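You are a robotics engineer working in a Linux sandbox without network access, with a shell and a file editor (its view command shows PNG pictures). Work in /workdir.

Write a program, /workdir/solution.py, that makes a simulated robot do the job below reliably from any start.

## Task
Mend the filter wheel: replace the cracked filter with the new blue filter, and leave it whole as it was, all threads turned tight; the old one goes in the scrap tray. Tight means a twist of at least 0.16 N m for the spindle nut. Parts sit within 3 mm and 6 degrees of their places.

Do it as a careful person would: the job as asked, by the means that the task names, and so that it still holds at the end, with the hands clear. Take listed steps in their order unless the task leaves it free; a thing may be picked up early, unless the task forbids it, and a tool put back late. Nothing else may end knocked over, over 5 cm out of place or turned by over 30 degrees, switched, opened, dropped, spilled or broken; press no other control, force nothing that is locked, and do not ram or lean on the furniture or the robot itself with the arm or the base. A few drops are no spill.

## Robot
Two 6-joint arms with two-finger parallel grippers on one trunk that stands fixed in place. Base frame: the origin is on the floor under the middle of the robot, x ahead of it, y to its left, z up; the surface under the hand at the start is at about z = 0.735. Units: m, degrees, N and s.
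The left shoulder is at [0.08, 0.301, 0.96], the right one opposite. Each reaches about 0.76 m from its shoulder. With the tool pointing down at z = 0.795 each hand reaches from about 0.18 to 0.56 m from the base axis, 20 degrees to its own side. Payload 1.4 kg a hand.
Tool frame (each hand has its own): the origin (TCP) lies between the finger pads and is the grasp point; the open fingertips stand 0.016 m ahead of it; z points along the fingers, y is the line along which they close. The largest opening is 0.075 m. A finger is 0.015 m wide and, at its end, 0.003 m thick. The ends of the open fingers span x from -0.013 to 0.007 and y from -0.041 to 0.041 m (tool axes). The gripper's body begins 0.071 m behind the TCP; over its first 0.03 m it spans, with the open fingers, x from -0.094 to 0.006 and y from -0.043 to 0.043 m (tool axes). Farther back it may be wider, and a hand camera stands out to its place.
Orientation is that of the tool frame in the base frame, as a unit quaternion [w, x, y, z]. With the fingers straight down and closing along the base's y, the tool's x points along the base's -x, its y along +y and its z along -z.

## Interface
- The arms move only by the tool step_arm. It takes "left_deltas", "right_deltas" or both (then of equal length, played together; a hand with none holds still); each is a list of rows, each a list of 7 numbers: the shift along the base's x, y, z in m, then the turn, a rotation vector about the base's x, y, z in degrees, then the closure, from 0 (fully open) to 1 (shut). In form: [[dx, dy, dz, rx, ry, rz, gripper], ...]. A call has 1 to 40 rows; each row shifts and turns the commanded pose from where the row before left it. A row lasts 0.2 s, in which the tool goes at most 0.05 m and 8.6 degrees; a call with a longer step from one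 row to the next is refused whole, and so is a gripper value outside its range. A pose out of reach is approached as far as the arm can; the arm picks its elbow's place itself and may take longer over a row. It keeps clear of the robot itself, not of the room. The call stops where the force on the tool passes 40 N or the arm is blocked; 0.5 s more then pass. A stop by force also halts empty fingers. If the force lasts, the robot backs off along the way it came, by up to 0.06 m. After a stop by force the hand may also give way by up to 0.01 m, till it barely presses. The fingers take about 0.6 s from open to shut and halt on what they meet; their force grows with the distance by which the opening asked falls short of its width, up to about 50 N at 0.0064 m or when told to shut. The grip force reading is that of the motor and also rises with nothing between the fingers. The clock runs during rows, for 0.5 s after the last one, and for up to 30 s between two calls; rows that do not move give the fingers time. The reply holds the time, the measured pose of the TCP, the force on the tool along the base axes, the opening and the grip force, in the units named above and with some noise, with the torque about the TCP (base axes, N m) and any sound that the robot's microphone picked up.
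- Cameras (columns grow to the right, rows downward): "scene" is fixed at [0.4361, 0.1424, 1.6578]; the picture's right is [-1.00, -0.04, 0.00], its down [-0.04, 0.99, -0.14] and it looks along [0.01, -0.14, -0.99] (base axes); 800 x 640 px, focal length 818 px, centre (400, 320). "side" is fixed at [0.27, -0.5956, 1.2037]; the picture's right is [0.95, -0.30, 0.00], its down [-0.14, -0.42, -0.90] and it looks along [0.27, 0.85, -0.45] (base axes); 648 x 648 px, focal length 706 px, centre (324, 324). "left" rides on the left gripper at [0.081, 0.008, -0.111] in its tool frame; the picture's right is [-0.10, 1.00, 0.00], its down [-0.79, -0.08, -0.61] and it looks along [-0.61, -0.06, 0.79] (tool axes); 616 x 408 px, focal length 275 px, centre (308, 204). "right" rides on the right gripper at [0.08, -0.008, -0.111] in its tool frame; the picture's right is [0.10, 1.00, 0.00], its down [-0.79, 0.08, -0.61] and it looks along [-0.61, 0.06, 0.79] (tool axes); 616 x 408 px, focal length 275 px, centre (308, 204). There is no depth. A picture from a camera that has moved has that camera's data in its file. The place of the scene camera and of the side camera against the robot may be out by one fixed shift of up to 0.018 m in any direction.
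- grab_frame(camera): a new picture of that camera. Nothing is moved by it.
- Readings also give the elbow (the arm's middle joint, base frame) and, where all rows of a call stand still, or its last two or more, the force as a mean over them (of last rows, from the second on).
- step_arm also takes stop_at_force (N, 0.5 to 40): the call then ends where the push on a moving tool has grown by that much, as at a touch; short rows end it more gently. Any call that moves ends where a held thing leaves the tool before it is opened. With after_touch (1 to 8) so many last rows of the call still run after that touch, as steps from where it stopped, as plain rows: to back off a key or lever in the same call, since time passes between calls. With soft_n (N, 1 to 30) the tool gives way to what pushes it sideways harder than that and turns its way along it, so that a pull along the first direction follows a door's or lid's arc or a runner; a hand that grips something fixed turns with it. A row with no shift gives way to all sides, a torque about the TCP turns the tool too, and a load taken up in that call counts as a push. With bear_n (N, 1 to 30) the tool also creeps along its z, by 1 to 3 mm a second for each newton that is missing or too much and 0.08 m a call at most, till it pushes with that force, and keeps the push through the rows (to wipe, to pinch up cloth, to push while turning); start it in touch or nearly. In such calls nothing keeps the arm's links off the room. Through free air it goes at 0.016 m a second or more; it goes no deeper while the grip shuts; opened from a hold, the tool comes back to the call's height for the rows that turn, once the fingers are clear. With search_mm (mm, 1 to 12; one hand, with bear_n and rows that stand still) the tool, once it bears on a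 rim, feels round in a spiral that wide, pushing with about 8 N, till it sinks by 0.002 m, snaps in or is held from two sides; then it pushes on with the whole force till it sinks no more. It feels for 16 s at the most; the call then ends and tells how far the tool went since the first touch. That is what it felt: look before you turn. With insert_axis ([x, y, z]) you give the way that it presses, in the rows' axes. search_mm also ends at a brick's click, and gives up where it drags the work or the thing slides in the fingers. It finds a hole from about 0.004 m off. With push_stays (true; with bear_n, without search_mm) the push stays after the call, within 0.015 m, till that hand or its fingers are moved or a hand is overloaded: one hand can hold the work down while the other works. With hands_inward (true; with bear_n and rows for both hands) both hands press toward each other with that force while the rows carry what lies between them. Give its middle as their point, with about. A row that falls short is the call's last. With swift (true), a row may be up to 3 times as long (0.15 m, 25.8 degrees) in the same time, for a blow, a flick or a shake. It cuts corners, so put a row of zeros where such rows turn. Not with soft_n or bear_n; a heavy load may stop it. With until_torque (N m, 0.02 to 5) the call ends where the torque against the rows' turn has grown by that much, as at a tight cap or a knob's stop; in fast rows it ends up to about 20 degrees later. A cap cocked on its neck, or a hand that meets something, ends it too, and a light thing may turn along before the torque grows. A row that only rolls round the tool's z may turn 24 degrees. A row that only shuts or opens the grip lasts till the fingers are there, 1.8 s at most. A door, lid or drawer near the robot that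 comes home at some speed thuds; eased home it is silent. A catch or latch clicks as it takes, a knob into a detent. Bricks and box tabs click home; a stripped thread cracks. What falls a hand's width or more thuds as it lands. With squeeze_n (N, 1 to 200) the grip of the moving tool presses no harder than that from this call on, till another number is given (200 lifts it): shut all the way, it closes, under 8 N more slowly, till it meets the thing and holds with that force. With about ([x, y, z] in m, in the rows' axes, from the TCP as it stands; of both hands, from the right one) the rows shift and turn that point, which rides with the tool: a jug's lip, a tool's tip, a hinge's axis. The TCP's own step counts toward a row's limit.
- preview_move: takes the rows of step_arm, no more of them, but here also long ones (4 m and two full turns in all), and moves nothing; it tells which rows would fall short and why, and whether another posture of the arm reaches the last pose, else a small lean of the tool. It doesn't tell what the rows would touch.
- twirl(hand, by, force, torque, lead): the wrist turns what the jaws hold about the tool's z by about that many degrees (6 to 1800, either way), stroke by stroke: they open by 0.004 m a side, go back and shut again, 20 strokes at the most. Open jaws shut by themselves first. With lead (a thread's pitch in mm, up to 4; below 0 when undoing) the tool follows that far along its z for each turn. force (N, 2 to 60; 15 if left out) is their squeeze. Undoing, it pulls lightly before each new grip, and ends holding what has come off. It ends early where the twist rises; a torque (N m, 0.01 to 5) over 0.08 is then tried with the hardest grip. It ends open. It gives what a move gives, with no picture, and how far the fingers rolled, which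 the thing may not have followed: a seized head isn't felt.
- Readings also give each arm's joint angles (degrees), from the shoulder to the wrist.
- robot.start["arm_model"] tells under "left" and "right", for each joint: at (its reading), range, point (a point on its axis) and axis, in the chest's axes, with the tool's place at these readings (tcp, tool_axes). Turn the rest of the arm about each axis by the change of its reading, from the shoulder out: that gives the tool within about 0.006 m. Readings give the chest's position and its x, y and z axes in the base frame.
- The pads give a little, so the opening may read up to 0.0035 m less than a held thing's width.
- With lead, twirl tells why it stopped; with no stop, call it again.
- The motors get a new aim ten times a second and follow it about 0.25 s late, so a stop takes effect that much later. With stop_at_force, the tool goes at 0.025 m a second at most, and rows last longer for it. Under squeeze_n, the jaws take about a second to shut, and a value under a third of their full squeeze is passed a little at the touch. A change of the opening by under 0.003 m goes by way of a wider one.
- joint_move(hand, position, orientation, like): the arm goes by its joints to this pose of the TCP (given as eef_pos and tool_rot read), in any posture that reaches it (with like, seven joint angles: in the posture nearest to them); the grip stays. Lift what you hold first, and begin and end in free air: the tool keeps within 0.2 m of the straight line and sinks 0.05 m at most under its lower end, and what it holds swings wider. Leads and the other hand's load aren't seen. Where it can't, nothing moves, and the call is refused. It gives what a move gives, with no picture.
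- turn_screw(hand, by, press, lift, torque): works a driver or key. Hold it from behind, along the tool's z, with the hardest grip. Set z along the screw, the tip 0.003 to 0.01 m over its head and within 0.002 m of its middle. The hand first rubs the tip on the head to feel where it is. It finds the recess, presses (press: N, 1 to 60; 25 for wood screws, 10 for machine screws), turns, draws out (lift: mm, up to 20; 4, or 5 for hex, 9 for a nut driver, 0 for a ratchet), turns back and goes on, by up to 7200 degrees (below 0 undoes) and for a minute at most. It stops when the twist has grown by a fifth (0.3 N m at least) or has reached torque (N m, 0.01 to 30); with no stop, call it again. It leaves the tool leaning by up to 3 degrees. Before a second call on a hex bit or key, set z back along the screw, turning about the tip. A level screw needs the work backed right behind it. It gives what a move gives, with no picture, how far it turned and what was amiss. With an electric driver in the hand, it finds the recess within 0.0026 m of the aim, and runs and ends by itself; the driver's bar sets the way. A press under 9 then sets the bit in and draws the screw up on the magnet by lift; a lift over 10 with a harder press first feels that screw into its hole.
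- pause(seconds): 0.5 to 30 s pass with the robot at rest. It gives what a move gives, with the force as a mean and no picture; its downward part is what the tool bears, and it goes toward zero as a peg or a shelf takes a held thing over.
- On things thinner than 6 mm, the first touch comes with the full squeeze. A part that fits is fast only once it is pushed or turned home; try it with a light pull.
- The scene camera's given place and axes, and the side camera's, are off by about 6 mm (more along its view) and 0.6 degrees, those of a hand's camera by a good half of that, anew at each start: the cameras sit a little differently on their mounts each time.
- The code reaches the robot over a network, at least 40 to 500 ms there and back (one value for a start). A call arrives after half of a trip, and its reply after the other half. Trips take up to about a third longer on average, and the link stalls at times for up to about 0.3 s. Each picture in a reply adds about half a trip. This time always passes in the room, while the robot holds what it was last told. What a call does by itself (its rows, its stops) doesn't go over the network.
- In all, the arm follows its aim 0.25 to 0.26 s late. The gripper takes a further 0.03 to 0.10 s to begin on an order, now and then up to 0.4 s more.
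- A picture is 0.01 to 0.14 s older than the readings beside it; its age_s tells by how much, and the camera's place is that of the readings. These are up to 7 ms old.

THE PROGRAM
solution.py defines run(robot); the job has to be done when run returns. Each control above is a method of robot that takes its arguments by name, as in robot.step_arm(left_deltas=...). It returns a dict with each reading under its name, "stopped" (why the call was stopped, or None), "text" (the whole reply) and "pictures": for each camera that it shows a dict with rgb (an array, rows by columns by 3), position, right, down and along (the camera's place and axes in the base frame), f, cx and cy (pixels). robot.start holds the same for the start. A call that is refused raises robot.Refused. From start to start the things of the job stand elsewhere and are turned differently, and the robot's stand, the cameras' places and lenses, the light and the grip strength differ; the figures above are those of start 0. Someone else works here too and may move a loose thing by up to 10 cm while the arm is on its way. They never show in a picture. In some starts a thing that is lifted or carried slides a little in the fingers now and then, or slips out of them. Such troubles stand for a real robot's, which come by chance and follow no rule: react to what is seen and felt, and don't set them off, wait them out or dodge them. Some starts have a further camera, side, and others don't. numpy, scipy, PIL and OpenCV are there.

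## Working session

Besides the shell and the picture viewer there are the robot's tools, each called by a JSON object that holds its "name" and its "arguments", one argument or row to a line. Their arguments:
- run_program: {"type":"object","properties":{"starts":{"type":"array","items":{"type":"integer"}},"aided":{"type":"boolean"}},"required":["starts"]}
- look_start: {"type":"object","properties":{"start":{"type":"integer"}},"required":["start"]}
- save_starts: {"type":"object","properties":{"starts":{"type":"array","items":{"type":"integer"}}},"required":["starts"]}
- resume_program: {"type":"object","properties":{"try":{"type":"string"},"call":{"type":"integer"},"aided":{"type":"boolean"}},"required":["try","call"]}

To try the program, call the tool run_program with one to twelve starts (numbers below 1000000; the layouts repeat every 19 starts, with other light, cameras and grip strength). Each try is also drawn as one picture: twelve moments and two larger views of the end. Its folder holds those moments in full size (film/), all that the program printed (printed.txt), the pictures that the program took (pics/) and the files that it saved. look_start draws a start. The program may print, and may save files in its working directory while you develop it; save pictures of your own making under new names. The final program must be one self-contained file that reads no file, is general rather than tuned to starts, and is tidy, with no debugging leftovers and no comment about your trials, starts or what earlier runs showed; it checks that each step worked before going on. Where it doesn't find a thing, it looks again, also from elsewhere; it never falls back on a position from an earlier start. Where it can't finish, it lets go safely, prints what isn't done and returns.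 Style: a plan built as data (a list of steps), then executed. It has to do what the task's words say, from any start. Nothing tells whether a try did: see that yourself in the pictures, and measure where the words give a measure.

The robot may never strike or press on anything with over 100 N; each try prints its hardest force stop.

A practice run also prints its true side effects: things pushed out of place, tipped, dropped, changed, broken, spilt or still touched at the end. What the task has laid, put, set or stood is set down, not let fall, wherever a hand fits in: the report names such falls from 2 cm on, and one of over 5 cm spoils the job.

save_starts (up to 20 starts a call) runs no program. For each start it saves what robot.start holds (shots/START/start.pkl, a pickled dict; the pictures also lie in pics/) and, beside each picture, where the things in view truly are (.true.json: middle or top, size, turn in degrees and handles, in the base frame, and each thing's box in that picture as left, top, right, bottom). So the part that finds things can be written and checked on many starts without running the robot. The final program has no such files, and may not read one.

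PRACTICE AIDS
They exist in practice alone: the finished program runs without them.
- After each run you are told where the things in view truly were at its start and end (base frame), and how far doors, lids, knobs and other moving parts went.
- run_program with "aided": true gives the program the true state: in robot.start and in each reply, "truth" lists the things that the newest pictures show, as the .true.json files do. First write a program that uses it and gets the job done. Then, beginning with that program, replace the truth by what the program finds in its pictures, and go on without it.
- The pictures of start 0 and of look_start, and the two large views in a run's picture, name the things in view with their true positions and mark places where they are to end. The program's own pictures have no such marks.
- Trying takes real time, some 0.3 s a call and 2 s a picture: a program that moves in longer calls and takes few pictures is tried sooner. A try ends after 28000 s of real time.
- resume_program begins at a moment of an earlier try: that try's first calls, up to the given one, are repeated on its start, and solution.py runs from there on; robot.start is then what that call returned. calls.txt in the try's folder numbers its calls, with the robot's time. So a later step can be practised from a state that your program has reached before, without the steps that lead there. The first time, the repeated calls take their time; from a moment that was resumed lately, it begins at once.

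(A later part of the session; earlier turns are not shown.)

```bash
cd /workdir && cat src/g_scene.py
```

```text
# ---------------------------------------------------------------- what is where

# How far a fit may stray from its guess: three turns (degrees), three shifts (m).
ANY_WAY = (4, 4, 4, 20 * MM, 20 * MM, 20 * MM)
EXPECTED = (0.4, 0.4, 0.4, 3 * MM, 3 * MM, 1.5 * MM)
ON_TABLE = (0.5, 0.5, 5, 10 * MM, 10 * MM, 1 * MM)
FALLEN = (3, 3, 8, 6 * MM, 6 * MM, 3 * MM)
ON_AXIS = (0.7, 0.7, 2, 0.4 * MM, 0.4 * MM, 2 * MM)
JUST_SEEN = (0.5, 0.5, 2, 2 * MM, 2 * MM, 1.5 * MM)
JUST_GRIPPED = (0.3, 0.4, 2, 1.5 * MM, 1.5 * MM, 1 * MM)
STEADY = (0.2, 0.2, 0.5, 0.4 * MM, 0.4 * MM, 0.3 * MM)
SLID = (0.3, 3, 2, 3 * MM, 0.7 * MM, 3 * MM)

CLUTTER_HEIGHT = 0.045
CLASH, TOLERABLE = 100, 250


class Scene:
    """The things and the bare table, kept up to date from pictures. The module is the landmark
    by which every camera is set right."""

    def __init__(self):
        self.things = make_things()
        self.module, self.tray = self.things["module"], self.things["scrap tray"]
        self.bare, self.viewed = np.zeros((2, len(BENCH)), bool)
        self.slot = None

    def seat_of(self, part):
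        spot = SLOTS[self.slot] if part.seat < self.things["wheel cover"].seat else (0, 0)
        return Berth(self.module, shift(*np.multiply((*spot, part.seat), MM)), keyed=True)

    def assume_whole(self, slot):
        self.slot, self.module.body = slot, open_module(slot)
        for part in self.things.values():
            if part.grip and part.name != "new filter":
                part.put_at(self.seat_of(part).place, self.module)
        nut = self.things["spindle nut"]
        nut.put_at(raised(nut.place, -THREAD), self.module)

    def others(self, thing):
        return [other for other in self.things.values() if other is not thing and not other.lost]

    def screens(self, thing):
        """What may hide a thing's edges."""
        return [(other.body, other.place) for other in self.others(thing)]

    def sight_module(self, view, aligned):
        """Fit the module. Where the camera is known well, its fixed parts alone count."""
        module, screens = self.module, self.screens(self.module)
        expected = aligned and not module.lost
        if expected and (fit := find_near(view, module.body, module.place, EXPECTED, screens)):
            return fit
        shut = self.slot is None or self.things["wheel cover"].base is module
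        module.shape = SHUT_MODULE if shut else module.body
        fit = search(view, module, ANY_WAY, () if shut else screens)
        if fit is None:
            return None
        afar = expected and apart(fit.place, module.place) > 0.015
        if module.lost or afar and abs(fit.place[2, 3] - TABLE) < 0.007 and tilt_of(fit.place) < 1.5:
            module.put_at(levelled(fit.place, TABLE))
        elif expected:
            fixed = None if afar else find_near(view, module.body, fit.place, ANY_WAY, screens)
            return fixed or (fit if fit.share > 0.8 else None)
        return fit

    def observe(self, camera):
        """A new picture. If the module shows in it, it sets the camera right (`view.sure`)."""
        view, fit = camera.look(), None
        if self.module.lost or camera.faces(view, self.module.place):
            fit = self.sight_module(view, camera.aligned)
        if fit:
            camera.align(view, fit, self.module.place)
        view.sure = fit is not None
        return view

    def map_table(self, view):
        self.bare |= view.coverage(view.table, BENCH, 2 * MM) > 0.9
        self.viewed |= view.shows(view.project(BENCH))

    def locate(self, view, thing):
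        """Bring a thing's place up to date; tells whether the picture shows it."""
        if not thing.lost:
            return (self.locate_seated if thing.base is self.module else self.locate_loose)(view, thing)
        return bool(thing.grip and thing.at) and self.locate_seated(view, thing) or self.locate_loose(view, thing)

    def keep_sight(self, view, part):
        """As `locate`, for a part that the same camera saw a moment ago from close by."""
        if part.base is not self.module:
            fit = max((track(view, part.shape, part.place, JUST_SEEN, self.screens(part), (4, 3, 2, 2),
                             raised(part.place, height * MM)) for height in (0, -2.5, 2.5)), key=lambda fit: fit.share)
            if fit.share > 0.55:
                self.settle(part, fit.place)
                return True
        return self.locate(view, part)

    def locate_seated(self, view, part):
        guesses, seat = [part.place], self.seat_of(part).place
        if part.lost:
            upright = pose(levelled(part.place, 0)[:3, :3], seat[:3, 3])
            guesses = [raised(upright, height * MM) for height in (0, -4, 4, part.lead_in)]
        fits = [(track(view, part.shape, guess, ON_AXIS, self.screens(part)), guess) for guess in guesses]
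        fit, guess = max(fits, key=lambda pair: pair[0].share)
        clear = fit.share > (0.65 if part.lost else 0.5)
        likely = fit.share > 0.3 and looks_like(view, part, fit.place)
        shows = clear and likely and view.sure if part.lost else clear or likely
        if shows and clear:
            turned, high = fit.place if part.wide else guess, fit.place if view.sure else guess
            part.put_at(pose(turned[:3, :3], (*guess[:2, 3], high[2, 3])), self.module)
        return shows

    def locate_loose(self, view, thing):
        def unclaimed(fit):
            if thing.fallen and apart(fit.place, thing.place) < 0.015:
                return True
            return all(apart(fit.place, other.place) > 0.8 * other.radius * MM for other in self.others(thing)
                       if not isinstance(other.base, Arm) and self.tray not in (thing, other, thing.base)
                       or other is self.module)

        if thing is self.tray:
            view = view.silhouette(thing.mask(view))
        fit = search(view, thing, ON_TABLE, self.screens(thing), unclaimed)
        if fit:
            place, ray = fit.place, fit.place[:3, 3] - view.eye
            if thing is self.tray or norm(ray) > 0.25 and not thing.fallen:
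                place = pose(at=ray * (TABLE - place[2, 3]) / ray[2]) @ place
            self.settle(thing, place)
        return fit is not None

    def settle(self, thing, place):
        binned = thing.grip and not self.tray.lost and in_tray(self.tray.place, place)
        leaning = thing.wide and tilt_of(place) > 5
        thing.put_at(place if leaning else levelled(place, place[2, 3]), self.tray if binned else None)

    def ledges(self, part, spots):
        """The height of what is under each of these spots."""
        drums = self.obstacles(part)[0]
        under = norm(spots[:, None, :2] - drums[:, :2], axis=2) < drums[:, 2]
        on_plate = (abs(carry(inv(self.module.place), spots)[:, :2]) < 0.08).all(1)
        return np.maximum((under * drums[:, 3]).max(1), TABLE + 0.0205 * on_plate)

    def perch(self, part, spot):
        """The pose in which a part would come to rest over a spot: as low as what is under it allows."""
        if not part.wide:
            return shift(*spot[:2], self.ledges(part, spot[None])[0])
        underside = np.vstack([rim(share * part.radius, 0, spacing=6)[0] for share in (0.4, 0.7, 1)])
        *slope, height = linprog(UP, -(underside + UP), -self.ledges(part, spot + underside), bounds=(None, None)).x
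        normal = unit(UP - (*slope, 0))
        return pose(turn(unit(np.cross(UP, normal)) * np.degrees(np.arccos(normal[2]))), (*spot[:2], height))

    def is_new(self, spot, part):
        """Whether nothing was seen on a spot before, and no other thing has been put there."""
        return ((self.bare | ~self.viewed)[norm(BENCH - spot, axis=1) < 0.016].mean() > 0.4
                and all(norm(spot[:2] - other.place[:2, 3]) > other.radius * MM for other in self.others(part)))

    def identify(self, views, part, spot, span, least):
        """Tell a fallen part's posture and place from close pictures of a spot. Returns the merit of
        the best fit; under `least`, the part is lost."""
        line, screens = np.arange(-span, span + MM, 0.02), self.screens(part)
        perches = np.array([self.perch(part, spot + (x, y, 0)) for x, y in product(line, line)])
        best, found = 0, None
        for posture, guess in (guess for view in views for guess in hunt(view, part, perches, 0.014, screens)):
            fits = [track(view, posture.shape, slide(view, posture.shape, guess, 7 * MM, screens)[1], FALLEN, screens)
                    for view in views]
            place, count = max(fits, key=lambda fit: fit.share).place, sum(fit.count for fit in fits)
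            merit = count / (15 + sum(fit.count / max(fit.share, 0.01) for fit in fits))
            if not part.lost and posture is part.posture and (not part.lying or angle_between(guess, part.place) < 45):
                merit += 0.08
            if merit > best and count > 60 and place[2, 3] > self.perch(part, place[:3, 3])[2, 3] - 0.015 and all(
                    tint_share(view, part, fit.place[None, :3, 3])[0] > 0.25 for view, fit in zip(views, fits)):
                best, found = merit, (posture, place, [fit.place for fit in fits])
        part.lost = best < least
        if not part.lost:
            posture, place, places = found
            part.rest_in(posture)
            self.settle(part, place)
            if part.upright and part.right_way_up and not any(map(part.right_way_up, views, places)):
                part.rest_in(part.postures[-1])
        return best

    def room(self, ignoring=None):
        """For each cell of the table, the distance to the nearest thing or unseen place."""
        bare = np.pad(self.bare.reshape(GRID.shape[1:]).astype(np.uint8), 1)
        room = CELL * cv2.distanceTransform(bare, cv2.DIST_L2, 5)[1:-1, 1:-1].ravel() + 0.015
        for thing in self.others(ignoring):
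            if not isinstance(thing.base, Arm):
                outer = (1.3 if thing.period == 180 else 1) * thing.radius * MM
                room = np.minimum(room, norm(BENCH[:, :2] - thing.place[:2, 3], axis=1) - outer)
        return room

    def obstacles(self, ignoring=None):
        """Drums (x, y, radius, top) of the known things, and of whatever else is on the table."""
        known, unknown = [], ~self.bare
        for thing in self.things.values():
            if thing.lost or isinstance(thing.base, Arm):
                continue
            unknown &= norm(BENCH[:, :2] - thing.place[:2, 3], axis=1) > 1.3 * thing.radius * MM + 0.025
            if thing is not ignoring:
                solids = thing.body.solids
                tops = carry(thing.place, solids[:, [0, 1, 4]])
                known.append(np.c_[tops[:, :2], solids[:, 2], tops[:, 2]])
        rest = BENCH[unknown]
        return np.vstack(known), np.c_[rest[:, :2], np.full(len(rest), 0.003), rest[:, 2] + CLUTTER_HEIGHT]


def in_tray(tray, place):
    return (abs((inv(tray) @ place)[:2, 3]) < (0.05, 0.037)).all()


def gaps(points, drums, within=0.03):
    """How near the points come to each of the drums that are close at all."""
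    points = points[points[:, 2] < drums[:, 3].max(initial=0) + within]
    if not len(points):
        return np.zeros(0)
    margin = drums[:, 2:3] + within
    drums = drums[((drums[:, :2] > points[:, :2].min(0) - margin)
                   & (drums[:, :2] < points[:, :2].max(0) + margin)).all(1)]
    level = norm(points[:, None, :2] - drums[:, :2], axis=2) - drums[:, 2]
    return np.maximum(level, points[:, None, 2] - drums[:, 3]).min(0)


def grasp(part, place, yaw, lean):
    """The tool pose that holds a part resting at `place`; one that lies is held across its axis."""
    if part.lying:
        yaw = yaw + wrap(heading(place[:3, 0]) - yaw, 180)
    rot = tool_turn(yaw, lean)
    if not part.upright:
        return pose(rot, place[:3, 3] + UP * part.posture.waist * MM - rot @ PAD)
    ahead = np.clip((lean - 28) / 5, -4, 2.5)
    tips = turn(UP * yaw) @ (ahead * MM, 0, part.grip.tips * MM)
    return place @ spun(-heading(place[:3, 0])) @ pose(rot, tips - rot @ (FINGER[2] * (1, 0, 1)))


def trunk_gap(tool):
    return carry(tool, [WRIST, LENS])[:, 0].min() - 0.185


def awkwardness(arm, tool, part, obstacles, headroom):
    """What speaks against working at this pose: little reach left, and things close by."""
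    slack = min(arm.slack(tool), arm.slack(raised(tool, headroom)) + 3)
    if slack < 0 or abs(yaw_of(tool)) > 90 + 10 * part.lying or trunk_gap(tool) < 0:
        return np.inf
    points = carry(tool, np.vstack([hand_points(gap * MM) for gap in (part.grip.opening, part.grip.width)]))
    known, unknown = (gaps(points, drums) for drums in obstacles)
    clash = max(5 - slack, -0.5 - known.min(initial=1) / MM)
    crowding = (np.clip(1 - np.sort(known)[:6] / 0.012, 0, 1) ** 2).sum()
    crowding += 4 * np.clip(1 - unknown.min(initial=1) / 0.012, 0, 1) + np.clip(1 - trunk_gap(tool) / 0.02, 0, 1)
    aside = abs(wrap(yaw_of(tool) - heading(tool[:3, 3] - ARM_FOOT[arm.side])))
    return (CLASH + 40 * clash if clash > 0 else 0) + 2 * crowding + max(0, 14 - slack) / 4 + (aside / 70) ** 2
```

```bash
cd /workdir && sed -n 1,130p src/b_vision.py
```

```text
# ---------------------------------------------------------------- pictures

class View:
    """A picture with its camera; `fingers` masks what the hand itself hides."""

    def __init__(self, picture, camera=None):
        axes = np.array([picture["right"], picture["down"], picture["along"]]).T
        self.given = pose(Rotation.from_matrix(axes).as_matrix(), picture["position"])
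        self.camera = self.given if camera is None else camera
        self.rgb = np.asarray(picture["rgb"])
        self.image = cv2.GaussianBlur(self.rgb.astype(np.float32), (0, 0), 0.6)
        self.focal = picture["f"]
        self.centre = np.array([picture["cx"], picture["cy"]]) - 0.5
        self.fingers = np.zeros(self.rgb.shape[:2], np.uint8)

    @property
    def eye(self):
        return self.camera[:3, 3]

    def project(self, points):
        local = (np.asarray(points) - self.eye) @ self.camera[:3, :3]
        return local[..., :2] / np.maximum(local[..., 2:], 1e-3) * self.focal + self.centre

    def normals(self, points, tangents):
        along = unit(self.project(points + 1e-4 * tangents) - self.project(points))
        return np.stack([along[..., 1], -along[..., 0]], -1)

    def shows(self, pixels, margin=4):
        size = np.array(self.rgb.shape[1::-1])
        inside = ((pixels > margin) & (pixels < size - 1 - margin)).all(-1)
        index = np.clip(pixels, 0, size - 1).astype(int)
        return inside & (self.fingers[index[..., 1], index[..., 0]] == 0)

    def sample(self, pixels, image=None, fast=False):
        pixels = np.asarray(pixels, np.float32)
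        flat = pixels.reshape(-1, pixels.shape[-2], 2)
        image = self.image if image is None else image
        values = cv2.remap(image, flat[..., 0], flat[..., 1], cv2.INTER_LINEAR if fast else cv2.INTER_CUBIC,
                           borderMode=cv2.BORDER_REPLICATE)
        return values.reshape(pixels.shape[:-1] + image.shape[2:])

    def brightness(self, points):
        """On a logarithmic scale, from the picture as sharp as it came."""
        return np.log(self.sample(self.project(points), self.rgb.astype(np.float32)).mean(-1).clip(0) + 9)

    @cached_property
    def table(self):
        """Mask of the bare table top: the largest smooth, colourless region."""
        level = np.log(cv2.GaussianBlur(self.image, (0, 0), 1.0) + 8)
        slope = np.hypot(cv2.Sobel(level, -1, 1, 0), cv2.Sobel(level, -1, 0, 1)).max(2) / 8
        smooth = (slope < 0.016) & (self.fingers == 0) & (np.ptp(level, axis=2) < 0.45)
        smooth = cv2.morphologyEx(smooth.astype(np.uint8), cv2.MORPH_OPEN, np.ones((3, 3), np.uint8))
        count, labels = cv2.connectedComponents(smooth, connectivity=4)
        pixels = self.project(BENCH)
        column, row = pixels[self.shows(pixels)].astype(int).T
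        votes = np.bincount(labels[row, column], minlength=count + 1)
        votes[0] = 0
        return (labels == votes.argmax()) & (votes.max() > 0)

    @cached_property
    def colours(self):
        """Hue (degrees), saturation and brightness, with the table as the white."""
        white = np.median(self.image[self.table if self.table.sum() > 500 else self.fingers == 0], axis=0)
        return cv2.cvtColor(self.image / np.maximum(white, 1), cv2.COLOR_RGB2HSV)

    def silhouette(self, mask):
        """This view with no edges left in it but those round the patches of a mask."""
        filled, plain = np.zeros(self.rgb.shape, np.uint8), copy(self)
        for contour in cv2.findContours(mask.astype(np.uint8), cv2.RETR_EXTERNAL, cv2.CHAIN_APPROX_SIMPLE)[0]:
            cv2.fillConvexPoly(filled, cv2.convexHull(contour), (60, 60, 60))
        plain.image = cv2.GaussianBlur(filled.astype(np.float32), (0, 0), 0.8)
        return plain

    def coverage(self, mask, centres, radius):
        """Which share of a level circle about each centre the mask covers."""
        pixels = self.project(centres[:, None] + circle(radius, 0, spacing=radius)[0])
        return (self.sample(pixels, mask.astype(np.float32), fast=True) * self.shows(pixels)).mean(1)

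    def edges(self, pixels, normals, reach):
        """Offset and strength of the best edge within `reach` pixels along each normal."""
        steps = np.arange(-reach - 1, reach + 1.01, 0.5)
        across = np.c_[-normals[:, 1], normals[:, 0]][:, None]
        line = pixels[:, None] + steps[None, :, None] * normals[:, None]
        profile = sum(self.sample(line + side * across) for side in (-0.7, 0, 0.7)) / 3
        slope = norm(profile[:, 2:] - profile[:, :-2], axis=2)
        steps = steps[1:-1]
        inner = slope[:, 1:-1]
        peaks = (inner >= slope[:, :-2]) & (inner >= slope[:, 2:])
        merit = peaks * inner * np.exp(-0.5 * (steps[1:-1] / (0.8 * reach)) ** 2)
        rows, best = np.arange(len(pixels)), merit.argmax(1) + 1
        before, peak, after = (slope[rows, best + k] for k in (-1, 0, 1))
        offset = steps[best] + 0.25 * (before - after) / np.minimum(before - 2 * peak + after, -1e-6)
        return offset, peak * (merit.max(1) > 0)


NEAR, FAR, BACK = 1, -1, -2


def circle(radius, z, only=0, at=(0.0, 0.0), spacing=2.0 * MM):
    """Points, tangents and sides of a level edge; `only` keeps its NEAR or FAR half, or its BACK third."""
    count = int(np.clip(2 * np.pi * radius / spacing, 14, 110))
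    angle = np.arange(count) * 2 * np.pi / count
    cos, sin = np.cos(angle), np.sin(angle)
    return (np.c_[at[0] + radius * cos, at[1] + radius * sin, np.full(count, z)],
            np.c_[-sin, cos, np.zeros(count)], np.full(count, only))


def segment(start, end, count, only=0):
    start, end = np.array(start, float), np.array(end, float)
    share = (np.arange(count)[:, None] + 0.5) / count
    return start + share * (end - start), np.tile(unit(end - start), (count, 1)), np.full(count, only)


def joined(pieces):
    return tuple(np.concatenate(part) for part in zip(*pieces))


def hidden(points, eye, drums, slack=0.6 * MM):
    """Which points lie behind upright drums (x, y, radius, foot, top) as seen from `eye`."""
    ray = eye - points
    rise = np.where(abs(ray[:, 2]) < 1e-6, 1e-6, ray[:, 2])
    result = np.zeros(len(points), bool)
    for x, y, radius, foot, top in drums:
        levels = np.array([[foot + abs(slack) / 2], [top - slack]])
        enter, leave = np.sort(np.clip((levels - points[:, 2]) / rise, 0, 1), axis=0)
        off = points[:, :2] - (x, y)
        nearest = np.clip(-(off * ray[:, :2]).sum(1) / ((ray[:, :2] ** 2).sum(1) + 1e-12), enter, leave)
        result |= (leave > enter) & (norm(off + nearest[:, None] * ray[:, :2], axis=1) < radius - slack)
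    return result
```

```bash
cd /workdir && cat src/h_job.py | sed -n 1,380p
```

```text
# ---------------------------------------------------------------- handling

LEANS = (10, 13, 16, 19, 22, 25, 29, 33, 37, 41, 45, 48, 51)
STEEP_AT_SEAT, STEEPEST_AT_SEAT = 25, 33
YAWS = np.arange(-80, 81, 10)
HOVER = 0.055
LAY_BY, HANDOVER, TURNING_SPOT = (0.36, 0.36), (0.38, -0.02), (0.34, 0.28)
TURNING_LEANS = (-30, 48)
RAKING_GRIP, RAKING_LEAN, RAKING_REACH = 48, 68, 0.76
SWEEPS = (0.07, 0.095, 0.12, 0.135)
NEAR_LOOKOUTS = [("left", (0.27, 0.32, 0.98), 10, 0), ("left", (0.29, 0.08, 0.98), -45, 0)]
LOOKOUTS = [("left", (0.38, 0.08, 1.0), -35, 27), ("left", (0.33, 0.26, 1.0), -10, 24), *NEAR_LOOKOUTS,
            ("left", (0.46, 0.2, 1.0), -15, 30), ("left", (0.36, 0.44, 1.0), 15, 22),
            ("right", (0.4, -0.2, 0.98), 15, 27), ("right", (0.3, -0.2, 0.98), 15, 5),
            ("right", (0.33, -0.4, 0.98), -10, 10)]
NUDGES = ((0, 0), (0, 0), (1.3 * MM, 0.7), (-1.3 * MM, -0.7))
SEATED, OVER_RINGS = 2.9 * MM, 8 * MM
LIKELY, CERTAIN = 0.5, 0.6


def height_over(part, berth):
    return part.place[2, 3] - berth.place[2, 3]


def sits(part, seat):
    """Whether a part is down on its seat; a cover that slopes has a tipped ring under it."""
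    return (part.base is seat.base and height_over(part, seat) < SEATED
            and not (part.wide and tilt_of(part.place) > 0.9))


def reluctance(part):
    """The cost of leaving a part turned; one that is not round had best keep its heading."""
    return 3 if part.period else 0.5


class Handler:
    """Finding, picking and placing with either arm."""

    def __init__(self, robot):
        self.scene = Scene()
        self.arms = {side: Arm(robot, side) for side in ("left", "right")}
        self.cameras = [FixedCamera(robot, name) for name in ("scene", "side")
                        if name in robot.start["pictures"]]
        self.tried = []

    # ---- getting about

    def travel(self, arm, goal):
        """Up, across and down to a pose, no higher than it takes to pass over everything."""
        start, points = arm.place, hand_points(arm.opening)
        if arm.load:
            points = np.vstack([points, carry(arm.load.at.local, rim(arm.load.radius, 0, spacing=4)[0])])
        obstacles = self.scene.obstacles(arm.load) if not self.scene.module.lost else ()
        count = 2 + int(max(apart(start, goal) / 0.015, angle_between(start, goal) / 10))
        low = min(start[2, 3], goal[2, 3])
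        for height in np.arange(low, low + 0.2, 0.01):
            ends = [arm.within_reach(raised(end, height - end[2, 3])) if height > end[2, 3] + 0.002 else end
                    for end in (start, goal)]
            if all(gaps(carry(tool, points), drums).min(initial=1) > 0.012
                   for tool in between(*ends, count) for drums in obstacles):
                break
        if ends[0] is not start:
            arm.move(ends[0], 0.02)
            if arm.place[2, 3] < height - 0.008:
                raise Mishap(f"the {arm.side} hand does not get high enough to pass")
        arm.move(ends[1])
        if ends[1] is not goal:
            arm.move(goal, 0.015)

    def go_home(self, *arms):
        for arm in arms or self.arms.values():
            if norm(arm.place[:3, 3] - arm.home[:3, 3]) > 0.04:
                self.travel(arm, arm.home)

    def engage(self, side, study=True):
        """The arm of this side, ready for work, with the other one out of its way."""
        arm = self.arms[side]
        self.go_home(*(other for other in self.arms.values() if other is not arm))
        for yaw in (0, 25, -25):
            if arm.mount is None:
                arm.move(arm.home @ spun(yaw))
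                arm.find_camera()
        if arm.mount is None:
            raise Mishap(f"the {side} camera does not show the fingers clearly")
        if study and not arm.aligned and not self.scene.module.lost:
            self.study_module(arm)
        return arm

    def vantages(self, arm, spot, height, asides):
        """Poses from which the hand's camera looks down on a spot: one for each side that allows it."""
        points, drums = hand_points(FULL_OPENING), np.vstack(self.scene.obstacles())
        for aside in asides:
            yaw = heading(spot - ARM_FOOT[arm.side]) + aside
            for up, lean in product(height + np.arange(3) * 0.03, (*range(12, 46, 4), 6, 0)):
                lens = spot + turn(UP * yaw) @ ((0.03 - up) * np.tan(np.radians(lean + 21)), 0, up)
                tool = pose(tool_turn(yaw, lean), lens) @ shift(*-LENS)
                if (arm.slack(tool) > 8 and abs(yaw) < 90 and trunk_gap(tool) > 0
                        and gaps(carry(tool, points), drums).min(initial=1) > 0.015):
                    yield tool
                    break

    def study_module(self, arm):
        """Look at the module from several sides, which calibrates the arm."""
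        views = []
        for tool in self.vantages(arm, self.scene.module.place[:3, 3], 0.27, (0, 35, -35, 15, -15)):
            self.travel(arm, tool)
            view = self.scene.observe(arm)
            if view.sure:
                self.scene.map_table(view)
                views.append(view)
            if len(views) == 3:
                break
        if len(views) < 2:
            raise Mishap(f"the {arm.side} camera does not find the module")
        over = pose(tool_turn(0, 20), self.scene.module.place[:3, 3] + 0.1 * UP)
        for other in self.arms.values():
            other.calibration.borrow((arm.calibration.truth(over) - over)[:3, 3])
        return views

    def look_from(self, side, at, yaw, lean):
        arm = self.engage(side)
        arm.jaws(FULL_OPENING)
        self.travel(arm, pose(tool_turn(yaw, lean), at))
        return self.scene.observe(arm)

    def pictures(self):
        """Pictures of the table, from one place after another."""
        self.go_home()
        for camera in self.cameras:
            yield self.scene.observe(camera)
        for lookout in LOOKOUTS:
            yield self.look_from(*lookout)

    def find(self, *things):
        """Look around until none of these things is lost."""
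        for thing in things:
            if thing.fallen:
                self.rescue(thing)
        pictures = self.pictures()
        while missing := [thing for thing in things if thing.lost]:
            view = next(pictures, None)
            if view is None:
                missing[0].fallen = bool(missing[0].grip)
                raise Mishap(f"the {missing[0].name} is nowhere to be seen")
            if not self.scene.module.lost:
                self.scene.map_table(view)
                for thing in missing:
                    if thing.lost:
                        self.scene.locate(view, thing)

    def check(self, arm, thing, just_seen=False):
        """Look at a thing from where the hand is, and bring its place up to date."""
        locate = self.scene.keep_sight if just_seen else self.scene.locate
        for _ in range(2):
            if locate(self.scene.observe(arm), thing):
                return
        thing.lost = True
        raise Mishap(f"the {thing.name} is not where it was")

    # ---- choosing

    def spots(self, part, wish):
        """Free places on the table that the left hand reaches with ease, the handiest first."""
        reach = norm(BENCH[:, :2] - ARM_FOOT["left"][:2], axis=1)
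        spare = self.scene.room(part) - part.radius * MM
        cost = norm(BENCH[:, :2] - wish, axis=1) + 5 * np.maximum(0.05 - spare, 0)
        cost[(spare < 0.025) | (reach < 0.24) | (reach > 0.47) | (BENCH[:, 0] < 0.3)] = np.inf
        while np.isfinite(cost.min()):
            spot = BENCH[cost.argmin()]
            yield Berth(None, levelled(pose(part.place[:3, :3], spot), TABLE))
            cost[norm(BENCH - spot, axis=1) < 0.04] = np.inf

    def choose(self, part, source, berth):
        """The cost and the (side, yaw, lean) of the best grip that takes a part from a place to a berth."""
        obstacles, best, least = self.scene.obstacles(part), None, np.inf
        ends = [(end.place, end.base is self.scene.module) for end in (source, berth)]
        seated = any(on_module for _, on_module in ends)
        needed = heading(berth.place[:3, 0]) - heading(source.place[:3, 0]) if part.wide else 0
        turning = reluctance(part) * (abs(wrap(YAWS - YAWS[:, None] - needed)) > 5)
        for side, arm in self.arms.items():
            for lean in LEANS:
                basic = lean / 8 + 1.5 * (side == "right") + CLASH * (seated and lean > STEEP_AT_SEAT)
                if basic > least or seated and (lean > STEEPEST_AT_SEAT or side == "right"):
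                    break
                take, give = ([awkwardness(arm, grasp(part, place, yaw, lean), part, obstacles,
                                           HOVER + on_module * part.lead_in * MM) for yaw in YAWS]
                              for place, on_module in ends)
                take += np.array([self.tried.count((part, side, yaw, lean)) for yaw in YAWS])
                cost = basic + np.add.outer(take, give) + turning
                if cost.min() < least:
                    least, best = cost.min(), (side, YAWS[cost.min(1).argmin()], lean)
        return least, best

    def best_turn(self, arm, part, berths):
        """Of these berths the one that suits the hand, turned only where the hand needs that."""
        obstacles, held, options = self.scene.obstacles(part), inv(part.at.local), []
        for berth in berths:
            step = part.period if part.period and berth.keyed else 10
            first = 0 if part.period else heading(part.place[:3, 0]) - heading(berth.place[:3, 0])
            for more in np.arange(0, 360, step):
                option = Berth(berth.base, berth.local @ spun(first + more))
                cost = awkwardness(arm, option.place @ held, part, obstacles, 0.03)
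                options.append((cost + reluctance(part) * (more > 0), option))
        cost, best = min(options, key=lambda pair: pair[0], default=(np.inf, None))
        if cost > TOLERABLE * (10 if best and best.base is None else 1):
            raise Mishap(f"the {part.name} cannot be put there as it is held")
        return best

    # ---- picking

    def aim(self, arm, part, yaw, lean, leeway, just_seen):
        """The pose that grips a part, by a new picture; it must not have moved by more than the leeway."""
        expected = part.place
        self.check(arm, part, just_seen)
        if apart(part.place, expected) > leeway or part.lying and angle_between(part.place, expected) > 15:
            raise Mishap(f"the {part.name} has moved")
        return grasp(part, part.place, yaw, lean)

    def close_in(self, arm, part, yaw, lean):
        """Bring the open fingers round a part, steering by the hand's camera."""
        arm.jaws(part.grip.opening * MM)
        yaw = yaw_of(grasp(part, part.place, yaw, lean))
        self.travel(arm, arm.within_reach(raised(grasp(part, part.place, yaw, lean), HOVER)))
        for height, leeway in ((0.03, 0.025), (0.018, 0.009), (0.007, 0.006), (0, 0.005)):
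            goal = self.aim(arm, part, yaw, lean, leeway, just_seen=height < 0.01)
            arm.move(raised(goal, height), 0.008 if height > 0.01 else 0.004)
        for enough, hopeless in ((1.3, 8), (1.7, 6.5), (2.2, 4), (3.2, 0)):
            goal = self.aim(arm, part, yaw, lean, 0.008, just_seen=True)
            error = norm(goal[:3, 3] - arm.place[:3, 3]) / MM
            if error < enough:
                return
            if error > hopeless:
                break
            arm.move(between(arm.place, goal, 3)[1], 0.004)
        raise Mishap(f"the fingers do not get round the {part.name}")

    def shut_on(self, arm, part, squeeze=None):
        arm.jaws(0, squeeze_n=squeeze or part.grip.squeeze)
        if abs(arm.opening / MM - part.grip.width) > 3:
            arm.jaws(part.grip.opening * MM)
            raise Mishap(f"the fingers did not close on the {part.name}")

    def take_hold(self, arm, part):
        """Note how the part sits in the shut fingers."""
        view = self.scene.observe(arm)
        fit = track(view, part.shape, part.place, JUST_GRIPPED, self.scene.screens(part), yaw=yaw_of(arm.place))
        part.put_at(fit.place if fit.share > 0.4 else part.place, arm)
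        arm.load = part

    def pick(self, part, side, yaw, lean):
        arm = self.engage(side)
        guided = part.lead_in * MM if part.base is self.scene.module else 0
        self.tried.append((part, side, yaw, lean))
        self.close_in(arm, part, yaw, lean)
        self.shut_on(arm, part)
        self.take_hold(arm, part)
        arm.follow([arm.place] + between(arm.place, raised(arm.place, guided + 0.02), 5 + int(guided / 0.004)))
        return arm

    def mind_grip(self, arm, part, view, may_have_slid=True):
        """Bring a held part's place in the fingers up to date; tells whether the picture shows it."""
        def merit(trial):
            moved = norm(trial.place[:3, 3] - part.place[:3, 3]) / SLID[3]
            return trial.share - 0.015 * (moved ** 2 + (angle_between(trial.place, part.place) / SLID[1]) ** 2)

        screens, yaw = self.scene.screens(part), yaw_of(arm.place)
        fit = track(view, part.shape, part.place, STEADY, screens, (3, 2, 2), yaw=yaw)
        if fit.share < 0.75 and may_have_slid:
            starts = [arm.place @ pose(turn((0, pitch, 0))) @ part.at.local for pitch in (0, -6, 6, -12, 12)]
            spins = range(-15, 16, 3) if part.period else (0,)
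            slid = max((track(view, part.shape, part.place, SLID, screens, (4, 3, 2, 2), place, yaw)
                        for start in starts for place in comb(view, part.shape, start, 8 * MM, spins, screens)[:1]),
                       key=merit, default=fit)
            fit = slid if merit(slid) > fit.share + 0.12 else fit
        if fit.share > 0.45:
            part.put_at(fit.place, arm)
        return fit.share > 0.45

    # ---- placing

    def over(self, part, berth, height):
        """The tool pose that has the held part this high over a berth."""
        return raised(berth.place, height) @ inv(part.at.local)

    def let_go(self, arm, part, berth):
        arm.load = None
        arm.jaws(part.grip.opening * MM)
        part.put_at(berth.place, berth.base)
        arm.move(raised(arm.place, 0.035), 0.007)

    def set_down(self, arm, part, berth):
        """Stand the held part on the table or in the tray; from a berth over the tray's floor it drops."""
        self.travel(arm, self.over(part, berth, 0.045))
        self.mind_grip(arm, part, self.scene.observe(arm))
        if berth.base is self.scene.tray:
            expected = berth.place
            self.check(arm, berth.base)
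            if apart(berth.place, expected) > 0.02:
                raise Mishap("the scrap tray has moved")
            berth = Berth(berth.base, inv(berth.base.place) @ pose(expected[:3, :3], berth.place[:3, 3]))
        arm.move(self.over(part, berth, 0.028), 0.008)
        if berth.base is self.scene.tray and berth.local[2, 3] > 2 * TRAY_FLOOR:
            arm.move(self.over(part, berth, 0), 0.004)
            return self.let_go(arm, part, Berth(berth.base, shift(*berth.local[:2, 3], TRAY_FLOOR)))
        for _ in range(5):
            before = height_over(part, berth)
            if arm.feel(-0.02 - before, 2.3 * MM, 4.5 * MM if 4 * MM < before < 0.024 else 2.2 * MM):
                raise Mishap(f"the {part.name} met nothing to stand on")
            if height_over(part, berth) < 2 * MM or height_over(part, berth) > before - 1.5 * MM and before < 0.024:
                break
        if height_over(part, berth) > 0.012:
            self.scene.bare &= norm(BENCH - berth.place[:3, 3], axis=1) > 0.03
            raise Mishap(f"something is in the way under the {part.name}")
        self.let_go(arm, part, berth)

    def line_up(self, arm, part, berth, level):
        """Steer the held part by the hand's camera to a level over its seat."""
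        misses = 0
        for _ in range(7):
            view = self.scene.observe(arm)
            if not (self.mind_grip(arm, part, view) and view.sure):
                misses += 1
                if misses > 2:
                    raise Mishap(f"the {part.name} or its seat does not show as it should")
            goal = self.over(part, berth, level)
            above = arm.place[2, 3] - goal[2, 3]
            if apart(goal, arm.place) < 0.6 * MM and above < 2.5 * MM:
                return
            arm.move(raised(goal, above / 3 if above > 6 * MM else 0), 0.005)

    def square_up(self, arm, part, berth):
        """Turn the held part, where it is, the way that its seat is turned."""
        for _ in range(4):
            self.mind_grip(arm, part, self.scene.observe(arm))
            square = pose(berth.place[:3, :3], part.place[:3, 3])
            if angle_between(square, part.place) < 0.5:
                return
            arm.move(square @ inv(part.at.local))

    def sink(self, arm, part, berth):
        """Lower the held part, jiggling it where it catches; tells whether it reached its seat.
        A jiggle would tip the rings under the cover, so that is squared up just over them instead."""
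        level = OVER_RINGS if part.wide else -5 * MM
        for _ in range(5):
            if (arm.feel(level - height_over(part, berth), stride=2.3 * MM)
                    or height_over(part, berth) < max(level, 0) + 1.8 * MM
                    or not arm.jiggle(levelled(part.place, TABLE))):
                break
        if part.wide and height_over(part, berth) < 2 * OVER_RINGS:
            self.square_up(arm, part, berth)
            arm.feel(-5 * MM - height_over(part, berth), stride=2.3 * MM)
        shows = self.mind_grip(arm, part, self.scene.observe(arm), may_have_slid=False)
        return shows and height_over(part, berth) < SEATED

    def insert(self, arm, part, berth):
        """Lower the held part into or onto its seat in the module; later tries aim a little off."""
        level = (part.lead_in + 3.5) * MM
        self.travel(arm, self.over(part, berth, level + 0.025))
        outward = turn(UP * (yaw_of(arm.place) - heading(berth.place[:3, 0])))[:, 0]
        for distance, angle in NUDGES:
            trial = Berth(berth.base, berth.local @ pose(turn(UP * angle), outward * distance))
            self.line_up(arm, part, trial, level)
            if self.sink(arm, part, trial):
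                return self.let_go(arm, part, berth)
            arm.move(raised(arm.place, level + 0.015 - height_over(part, berth)), 0.004)
        raise Mishap(f"the {part.name} does not go onto its seat")

    def transfer(self, part, berths, choice):
        arm = part.base if isinstance(part.base, Arm) else self.pick(part, *choice)
        berth = self.best_turn(arm, part, berths)
        (self.insert if berth.base is self.scene.module else self.set_down)(arm, part, berth)
        self.check(arm, part)

    def routes(self, part, berths):
        """Ways to these berths as (cost, first berth, grip): with one grip, then by way of a spot
        where the part is set down and gripped anew."""
        for berth in berths:
            cost, grip = self.choose(part, part.at, berth)
```

```bash
cd /workdir && cat src/h_job.py | sed -n 380,730p
```

```text
            cost, grip = self.choose(part, part.at, berth)
            yield cost, berth, grip
        for spot in islice(self.spots(part, HANDOVER), 5):
            cost, grip = self.choose(part, part.at, spot)
            if cost < TOLERABLE:
                yield cost + 20 + min(self.choose(part, spot, berth)[0] for berth in berths), spot, grip

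    def bring(self, part, berths):
        """Take a part to one of these berths: by the first route that is clear, else by the least tight."""
        if not berths:
            raise Mishap(f"there is no room for the {part.name}")
        if isinstance(part.base, Arm):
            return self.transfer(part, berths, None)
        for _ in range(4):
            least, stop, grip = TOLERABLE, None, None
            for route in self.routes(part, berths):
                least, stop, grip = min((least, stop, grip), route, key=lambda option: option[0])
                if least < CLASH:
                    break
            if stop is None:
                self.rake(part)
                continue
            self.transfer(part, [stop], grip)
            if any(stop is berth for berth in berths):
                return
        raise Mishap(f"no grip takes the {part.name} to its place")

    # ---- parts out of reach

    def sweeps(self, arm, cover, part):
        """Ways to sweep a part nearer with the cover held on edge: the hand's path, and where the part ends."""
        edge = carry(cover.at.local, rim(cover.radius, 4, spacing=4)[0])
        points, obstacles = np.vstack([hand_points(arm.opening), edge]), self.scene.obstacles(part)
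        out = unit((part.place[:3, 3] - ARM_FOOT[arm.side]) * (1, 1, 0))
        for roll in (90, -90):
            hand = pose(tool_turn(heading(out), RAKING_LEAN)) @ spun(roll)
            way = unit((hand @ cover.at.local)[:3, 2] * (1, 1, 0))
            along, aside = unit(out - way * (out @ way)), unit(way - out * (out @ way))
            blade = min(carry(hand, edge), key=lambda point: point[2])
            beside = part.place[:3, 3] - blade - way * part.radius * MM - 0.022 * aside + 4 * MM * UP
            starts = [pose(at=beside - along * short * MM) @ hand for short in range(25)]
            for start, length in product([tool for tool in starts if arm.slack(tool) > 5][:1], SWEEPS):
                path = between(start, pose(at=0.03 * aside) @ start, 8)
                path = [start] + path + between(path[-1], pose(at=length * way) @ path[-1], 24)
                if all(gaps(carry(tool, points), drums).min(initial=1) > least
                       for tool in path[::4] for drums, least in zip(obstacles, (0.008, -0.002))):
                    yield path, Berth(None, pose(at=length * way) @ part.place)

    def rake(self, part):
        """Draw a part that no grip reaches towards the nearer arm, with the wheel cover."""
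        cover, side = self.scene.things["wheel cover"], "left" if part.place[1, 3] > -0.04 else "right"
        if part is cover or part.base or cover.base or apart(part.place, pose(at=ARM_FOOT[side])) > RAKING_REACH:
            raise Mishap(f"the {part.name} is out of reach")
        self.find(cover)
        if side == "right" and apart(cover.place, shift(*HANDOVER)) > 0.15:
            self.bring(cover, list(islice(self.spots(cover, HANDOVER), 3)))
        obstacles, rest = self.scene.obstacles(cover), cover.at
        cost, yaw = min((awkwardness(self.arms[side], grasp(cover, rest.place, yaw, RAKING_GRIP), cover,
                                     obstacles, HOVER), yaw) for yaw in YAWS)
        if cost > TOLERABLE:
            raise Mishap(f"the {side} hand does not get at the wheel cover")
        arm = self.pick(cover, side, yaw, RAKING_GRIP)
        path, end = min(self.sweeps(arm, cover, part), default=(None, None),
                        key=lambda sweep: self.choose(part, sweep[1], sweep[1])[0])
        if path is None:
            raise Mishap(f"there is no room to rake the {part.name} in")
        self.travel(arm, raised(path[0], 0.03))
        arm.move(raised(path[0], 0.014), 0.004)
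        if arm.feel(-0.03, limit=3 * MM):
            raise Mishap("the wheel cover met no table")
        arm.follow([raised(path[0], -4 * MM)] + path + path[-2:-7:-1])
        part.put_at(end.place)
        self.set_down(arm, cover, self.best_turn(arm, cover, [rest]))
        part.lost = True
        self.find(part)

    # ---- fallen parts

    def suspects(self, part):
        """Spots, with a span, where a fallen part may be: new marks on the table, the module, the tray."""
        scene = self.scene
        for index, view in enumerate(self.pictures(), 1):
            if scene.locate_seated(view, part) if part.at else False:
                return
            yield from ((spot, 0.02) for spot in likely_spots(view, part, 8) if scene.is_new(spot, part))
            if index == len(self.cameras):
                quarters = carry(scene.module.place, [(0.043 * x, 0.043 * y, 0.04) for x, y in CORNERS])
                yield from ((spot, 0.05) for spot in (*quarters, scene.tray.place[:3, 3]))

    def examine(self, part, spot, span=0.01, least=LIKELY):
        """Look for a fallen part about a spot, closely and from two sides; returns the merit of the find."""
        for side, arm in self.arms.items():
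            tools, views = list(islice(self.vantages(arm, spot, 0.16, (30, -30, 0, 55, -55)), 2)), []
            for tool in tools if len(tools) == 2 else ():
                self.engage(side).jaws(FULL_OPENING)
                self.travel(arm, tool)
                views.append(self.scene.observe(arm))
            if views:
                return self.scene.identify(views, part, spot, span, least)
        return 0

    def track_down(self, part):
        """Examine one suspect spot after another till a find is certain; else go back to the likeliest."""
        part.rest_in(part.postures[0])
        visits = []
        for spot, span in self.suspects(part):
            if all(norm(spot - old) > 0.02 for _, old, _ in visits):
                visits.append((self.examine(part, spot, span, CERTAIN), spot, span))
            if not part.lost:
                return
        if part.lost and visits:
            self.examine(part, *max(visits, key=lambda visit: visit[0])[1:])
        if part.lost:
            raise Mishap(f"the fallen {part.name} is nowhere to be seen")

    def turning_place(self, part):
        """A berth and a yaw at which the left hand can lean both ways; where the part rests, if that will do."""
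        arm, obstacles = self.arms["left"], self.scene.obstacles(part)
        options = [(part.at, yaw) for yaw in YAWS if part.place[2, 3] < TABLE + 0.008 and part.base is None]
        options += [(Berth(None, pose(turn(UP * yaw), spot.place[:3, 3]), keyed=True), yaw)
                    for spot in islice(self.spots(part, TURNING_SPOT), 12) for yaw in YAWS]
        costs = [8 * (berth is not part.at) + sum(
            awkwardness(arm, grasp(part, berth.place, yaw, lean), part, obstacles, HOVER) for lean in TURNING_LEANS)
            for berth, yaw in options]
        if min(costs, default=np.inf) > CLASH:
            raise Mishap(f"there is no room to turn the {part.name} over")
        return options[np.argmin(costs)]

    def tip_over(self, part, yaw, posture):
        """Give a tumbled part a quarter turn, gripped with the hand leaning one way, and set down leaning the other."""
        if not part.lying:
            part.put_at(pose(turn(UP * (yaw + 180)), part.place[:3, 3]))
        foot, yaw = levelled(part.place, TABLE)[:3, 3], yaw_of(grasp(part, part.place, yaw, 0))
        first, second = sorted(TURNING_LEANS, reverse=bool(abs(wrap(heading(part.place[:3, 0]) - yaw)) > 90))
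        arm = self.pick(part, "left", yaw, first)
        part.put_at(part.place @ part.posture.rest @ inv(posture.rest), arm)
        part.rest_in(posture)
        self.set_down(arm, part, Berth(None, pose(tool_turn(yaw, second) @ part.at.local[:3, :3], foot)))

    def rescue(self, part):
        """Find a fallen part and stand it upright on the table, unless it has dropped where it belongs."""
        for _ in range(7):
            if not part.lost:
                self.examine(part, part.place[:3, 3])
            if part.lost:
                self.track_down(part)
            scrapped = part.base is self.scene.tray and part.name == "cracked filter"
            if scrapped or part.base is self.scene.module or part.upright and part.place[2, 3] < TABLE + 0.008:
                part.fallen = False
                return
            if part.upright:
                self.bring(part, list(islice(self.spots(part, LAY_BY), 3)))
                continue
            berth, yaw = self.turning_place(part)
            if berth is part.at:
                self.tip_over(part, yaw, part.postures[part.postures.index(part.posture) - 1])
            else:
                self.bring(part, [berth])
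        raise Mishap(f"the {part.name} does not come to stand upright")


# ---------------------------------------------------------------- the job

STROKES = ((120, 16), (90, 25), (60, 51))      # degrees, and the steepest lean for them
NUT_SQUEEZE = 35
SNUG_TWIST, TIGHT_TWIST, AMPLE_TWIST = 0.14, 0.25, 0.31      # N m as read, with the wrist's friction
TRAY_SPOTS = ((0, 0), (0, -15), (0, 15), (-28, 0), (28, 0))      # mm from the middle
OVERREACHES = ((0, 0), (8, 17 * MM), (14, 35 * MM))      # more lean, and the height that the camera needs for it
ATTEMPTS = 8


class Job(Handler):

    def survey(self, *things):
        scene = self.scene
        self.find(scene.module)
        strength = [[] for _ in SLOTS]
        for view in self.study_module(self.engage("left", study=False)) if scene.slot is None else ():
            glasses = np.c_[SLOTS, np.full(len(SLOTS), 55)] * MM
            covered = hidden(glasses, carry(inv(scene.module.place), view.eye), [drum(29, 60, 108)])
            for slot in np.flatnonzero(~covered):
                strength[slot].append(glass_colour(view, carry(scene.module.place, glasses[slot])))
        if scene.slot is None:
            strength = [max((value for value in seen if value is not None), default=1) for seen in strength]
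            if min(strength) > 0.25:
                raise Mishap("no filter looks cracked")
            scene.assume_whole(int(np.argmin(strength)))
        for lookout in reversed(NEAR_LOOKOUTS):
            scene.map_table(self.look_from(*lookout))
        self.find(*things)

    def stance(self, arm, nut):
        """The middle yaw, the lean and the length of the strokes that the hand can make."""
        for stroke, steepest in STROKES:
            yaw = np.clip(heading(nut.place[:3, 3] - ARM_FOOT[arm.side]), stroke / 2 - 76, 76 - stroke / 2)
            for lean in LEANS[:LEANS.index(steepest) + 1]:
                if all(arm.slack(raised(grasp(nut, nut.place, yaw + aside, lean), height)) > 8
                       for aside in (-stroke / 2, 0, stroke / 2) for height in (0, 0.03)):
                    return yaw, lean, stroke
        raise Mishap("the nut is out of reach")

    def strokes(self, arm, nut, way):
        """Grip the nut anew for one stroke after another, and yield the stroke's angle;
        `way` is +1 to undo, -1 to do up."""
        yaw, lean, stroke = self.stance(arm, nut)
        yaw -= way * stroke / 2
        self.close_in(arm, nut, yaw, lean)
        for _ in range(int(1.7 * 360 * THREAD / PITCH / stroke)):
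            self.shut_on(arm, nut, NUT_SQUEEZE)
            yield way * stroke
            arm.jaws(nut.grip.opening * MM)
            arm.circle(nut.place, yaw - yaw_of(arm.place))
            for _ in range(3):
                self.check(arm, nut)
                goal = grasp(nut, nut.place, yaw, lean)
                error = norm(goal[:3, 3] - arm.place[:3, 3])
                arm.move(goal, 0.004)
                if error < 2 * MM:
                    break

    def unscrew(self, nut):
        self.find(nut)
        if nut.base is not self.scene.module:
            return
        arm = self.engage("left")
        for stroke in self.strokes(arm, nut, 1):
            arm.circle(nut.place, stroke, PITCH)
            if height_over(nut, self.scene.seat_of(nut)) > -2 * MM:
                foot, start = nut.place, arm.place
                if arm.feel(0.010, limit=3 * MM):
                    nut.put_at(raised(foot, arm.place[2, 3] - start[2, 3]), arm)
                    arm.load = nut
                    return arm.move(raised(arm.place, 0.02), 0.005)
        raise Mishap("the nut does not come off")

    def set_aside(self, part):
        self.find(part)
        if part.base is not None:
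            self.bring(part, list(islice(self.spots(part, LAY_BY), 3)))

    def scrap_berths(self, part):
        """Places on the tray's floor. If no hand gets that far, it leans out further and stays a little higher."""
        tray = self.scene.tray
        floor = [carry(tray.place, (x * MM, y * MM, TRAY_FLOOR)) for x, y in TRAY_SPOTS]
        for lean, height in OVERREACHES:
            berths = [Berth(tray, inv(tray.place) @ pose(turn((0, -lean, 0)), spot + height * UP)) for spot in floor]
            if any(self.choose(part, berth, berth)[0] < TOLERABLE for berth in berths):
                return berths
        raise Mishap("the scrap tray is out of reach")

    def scrap(self, part):
        tray = self.scene.tray
        self.find(tray, part)
        if part.base is not tray:
            self.bring(part, self.scrap_berths(part))
        if part.base is not tray:
            raise Mishap(f"the {part.name} is not in the tray")

    def fit(self, part):
        self.find(part)
        seat = self.scene.seat_of(part)
        if not sits(part, seat):
            self.bring(part, [seat])
        if not sits(part, seat):
            raise Mishap(f"the {part.name} stands proud of its seat")

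    def wring(self, arm, nut):
        """Turn the nut on in small steps with the hardest grip; tells whether it got tight."""
        arm.jaws(0, squeeze_n=60)
        twists, held = [], 0
        while held < AMPLE_TWIST and len(twists) < 16:
            arm.circle(nut.place, -2.5)
            twists.append(arm.twist)
            held = max(held, sum(twists[-3:]) / 3)
        return held > TIGHT_TWIST

    def tighten(self, nut):
        self.fit(nut)
        arm, snug = self.engage("left"), False
        for stroke in self.strokes(arm, nut, -1):
            low = height_over(nut, self.scene.seat_of(nut)) < 1.3 * MM - THREAD
            if not (snug and low):
                arm.follow([arm.place, raised(arm.place, -1 * MM)])
                arm.circle(nut.place, stroke, PITCH, 4 if low else 7.5, until_torque=SNUG_TWIST)
                snug = bool(arm.stopped) or arm.twist > SNUG_TWIST
            elif snug := self.wring(arm, nut):
                arm.jaws(nut.grip.opening * MM)
                return arm.move(raised(arm.place, 0.04), 0.008)
        raise Mishap("the nut does not get tight")

    def withdraw(self):
        self.go_home()

    def recover(self):
        """After a mishap: hands up, and whatever they hold onto the table."""
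        for arm in self.arms.values():
            if arm.place[2, 3] < TABLE + 0.15:
                if not arm.load:
                    arm.jaws(max(arm.opening + 0.008, 0.034))
                arm.move(raised(arm.place, min(0.07, TABLE + 0.16 - arm.place[2, 3])), 0.005)
            if arm.load:
                self.bring(arm.load, list(islice(self.spots(arm.load, HANDOVER), 4)))

    def perform(self, action, *names):
        """Carry out one step of the plan, with further attempts; tells whether it worked."""
        self.tried.clear()
        for attempt in range(ATTEMPTS):
            try:
                if attempt:
                    self.recover()
                action(self, *(self.scene.things[name] for name in names))
                return True
            except Mishap as mishap:
                print(f"{describe(action, *names)}: {mishap}")
        return False


PLAN = [
    (Job.survey, "scrap tray", "new filter"),
    (Job.unscrew, "spindle nut"),
    (Job.set_aside, "spindle nut"),
    (Job.set_aside, "belt pulley"),
    (Job.set_aside, "wheel cover"),
    (Job.set_aside, "baffle ring"),
    (Job.scrap, "cracked filter"),
    (Job.fit, "new filter"),
    (Job.fit, "baffle ring"),
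    (Job.fit, "wheel cover"),
    (Job.fit, "belt pulley"),
    (Job.fit, "spindle nut"),
    (Job.tighten, "spindle nut"),
    (Job.withdraw,),
]


def describe(action, *names):
    return f"{action.__name__.replace('_', ' ')} {', '.join(names)}".strip()


def run(robot):
    job = Job(robot)
    for index, step in enumerate(PLAN):
        if not job.perform(*step):
            job.perform(Job.recover)
            job.perform(Job.withdraw)
            print("Not done:", "; ".join(describe(*left) for left in PLAN[index:]))
            return
    print("Done.")
```

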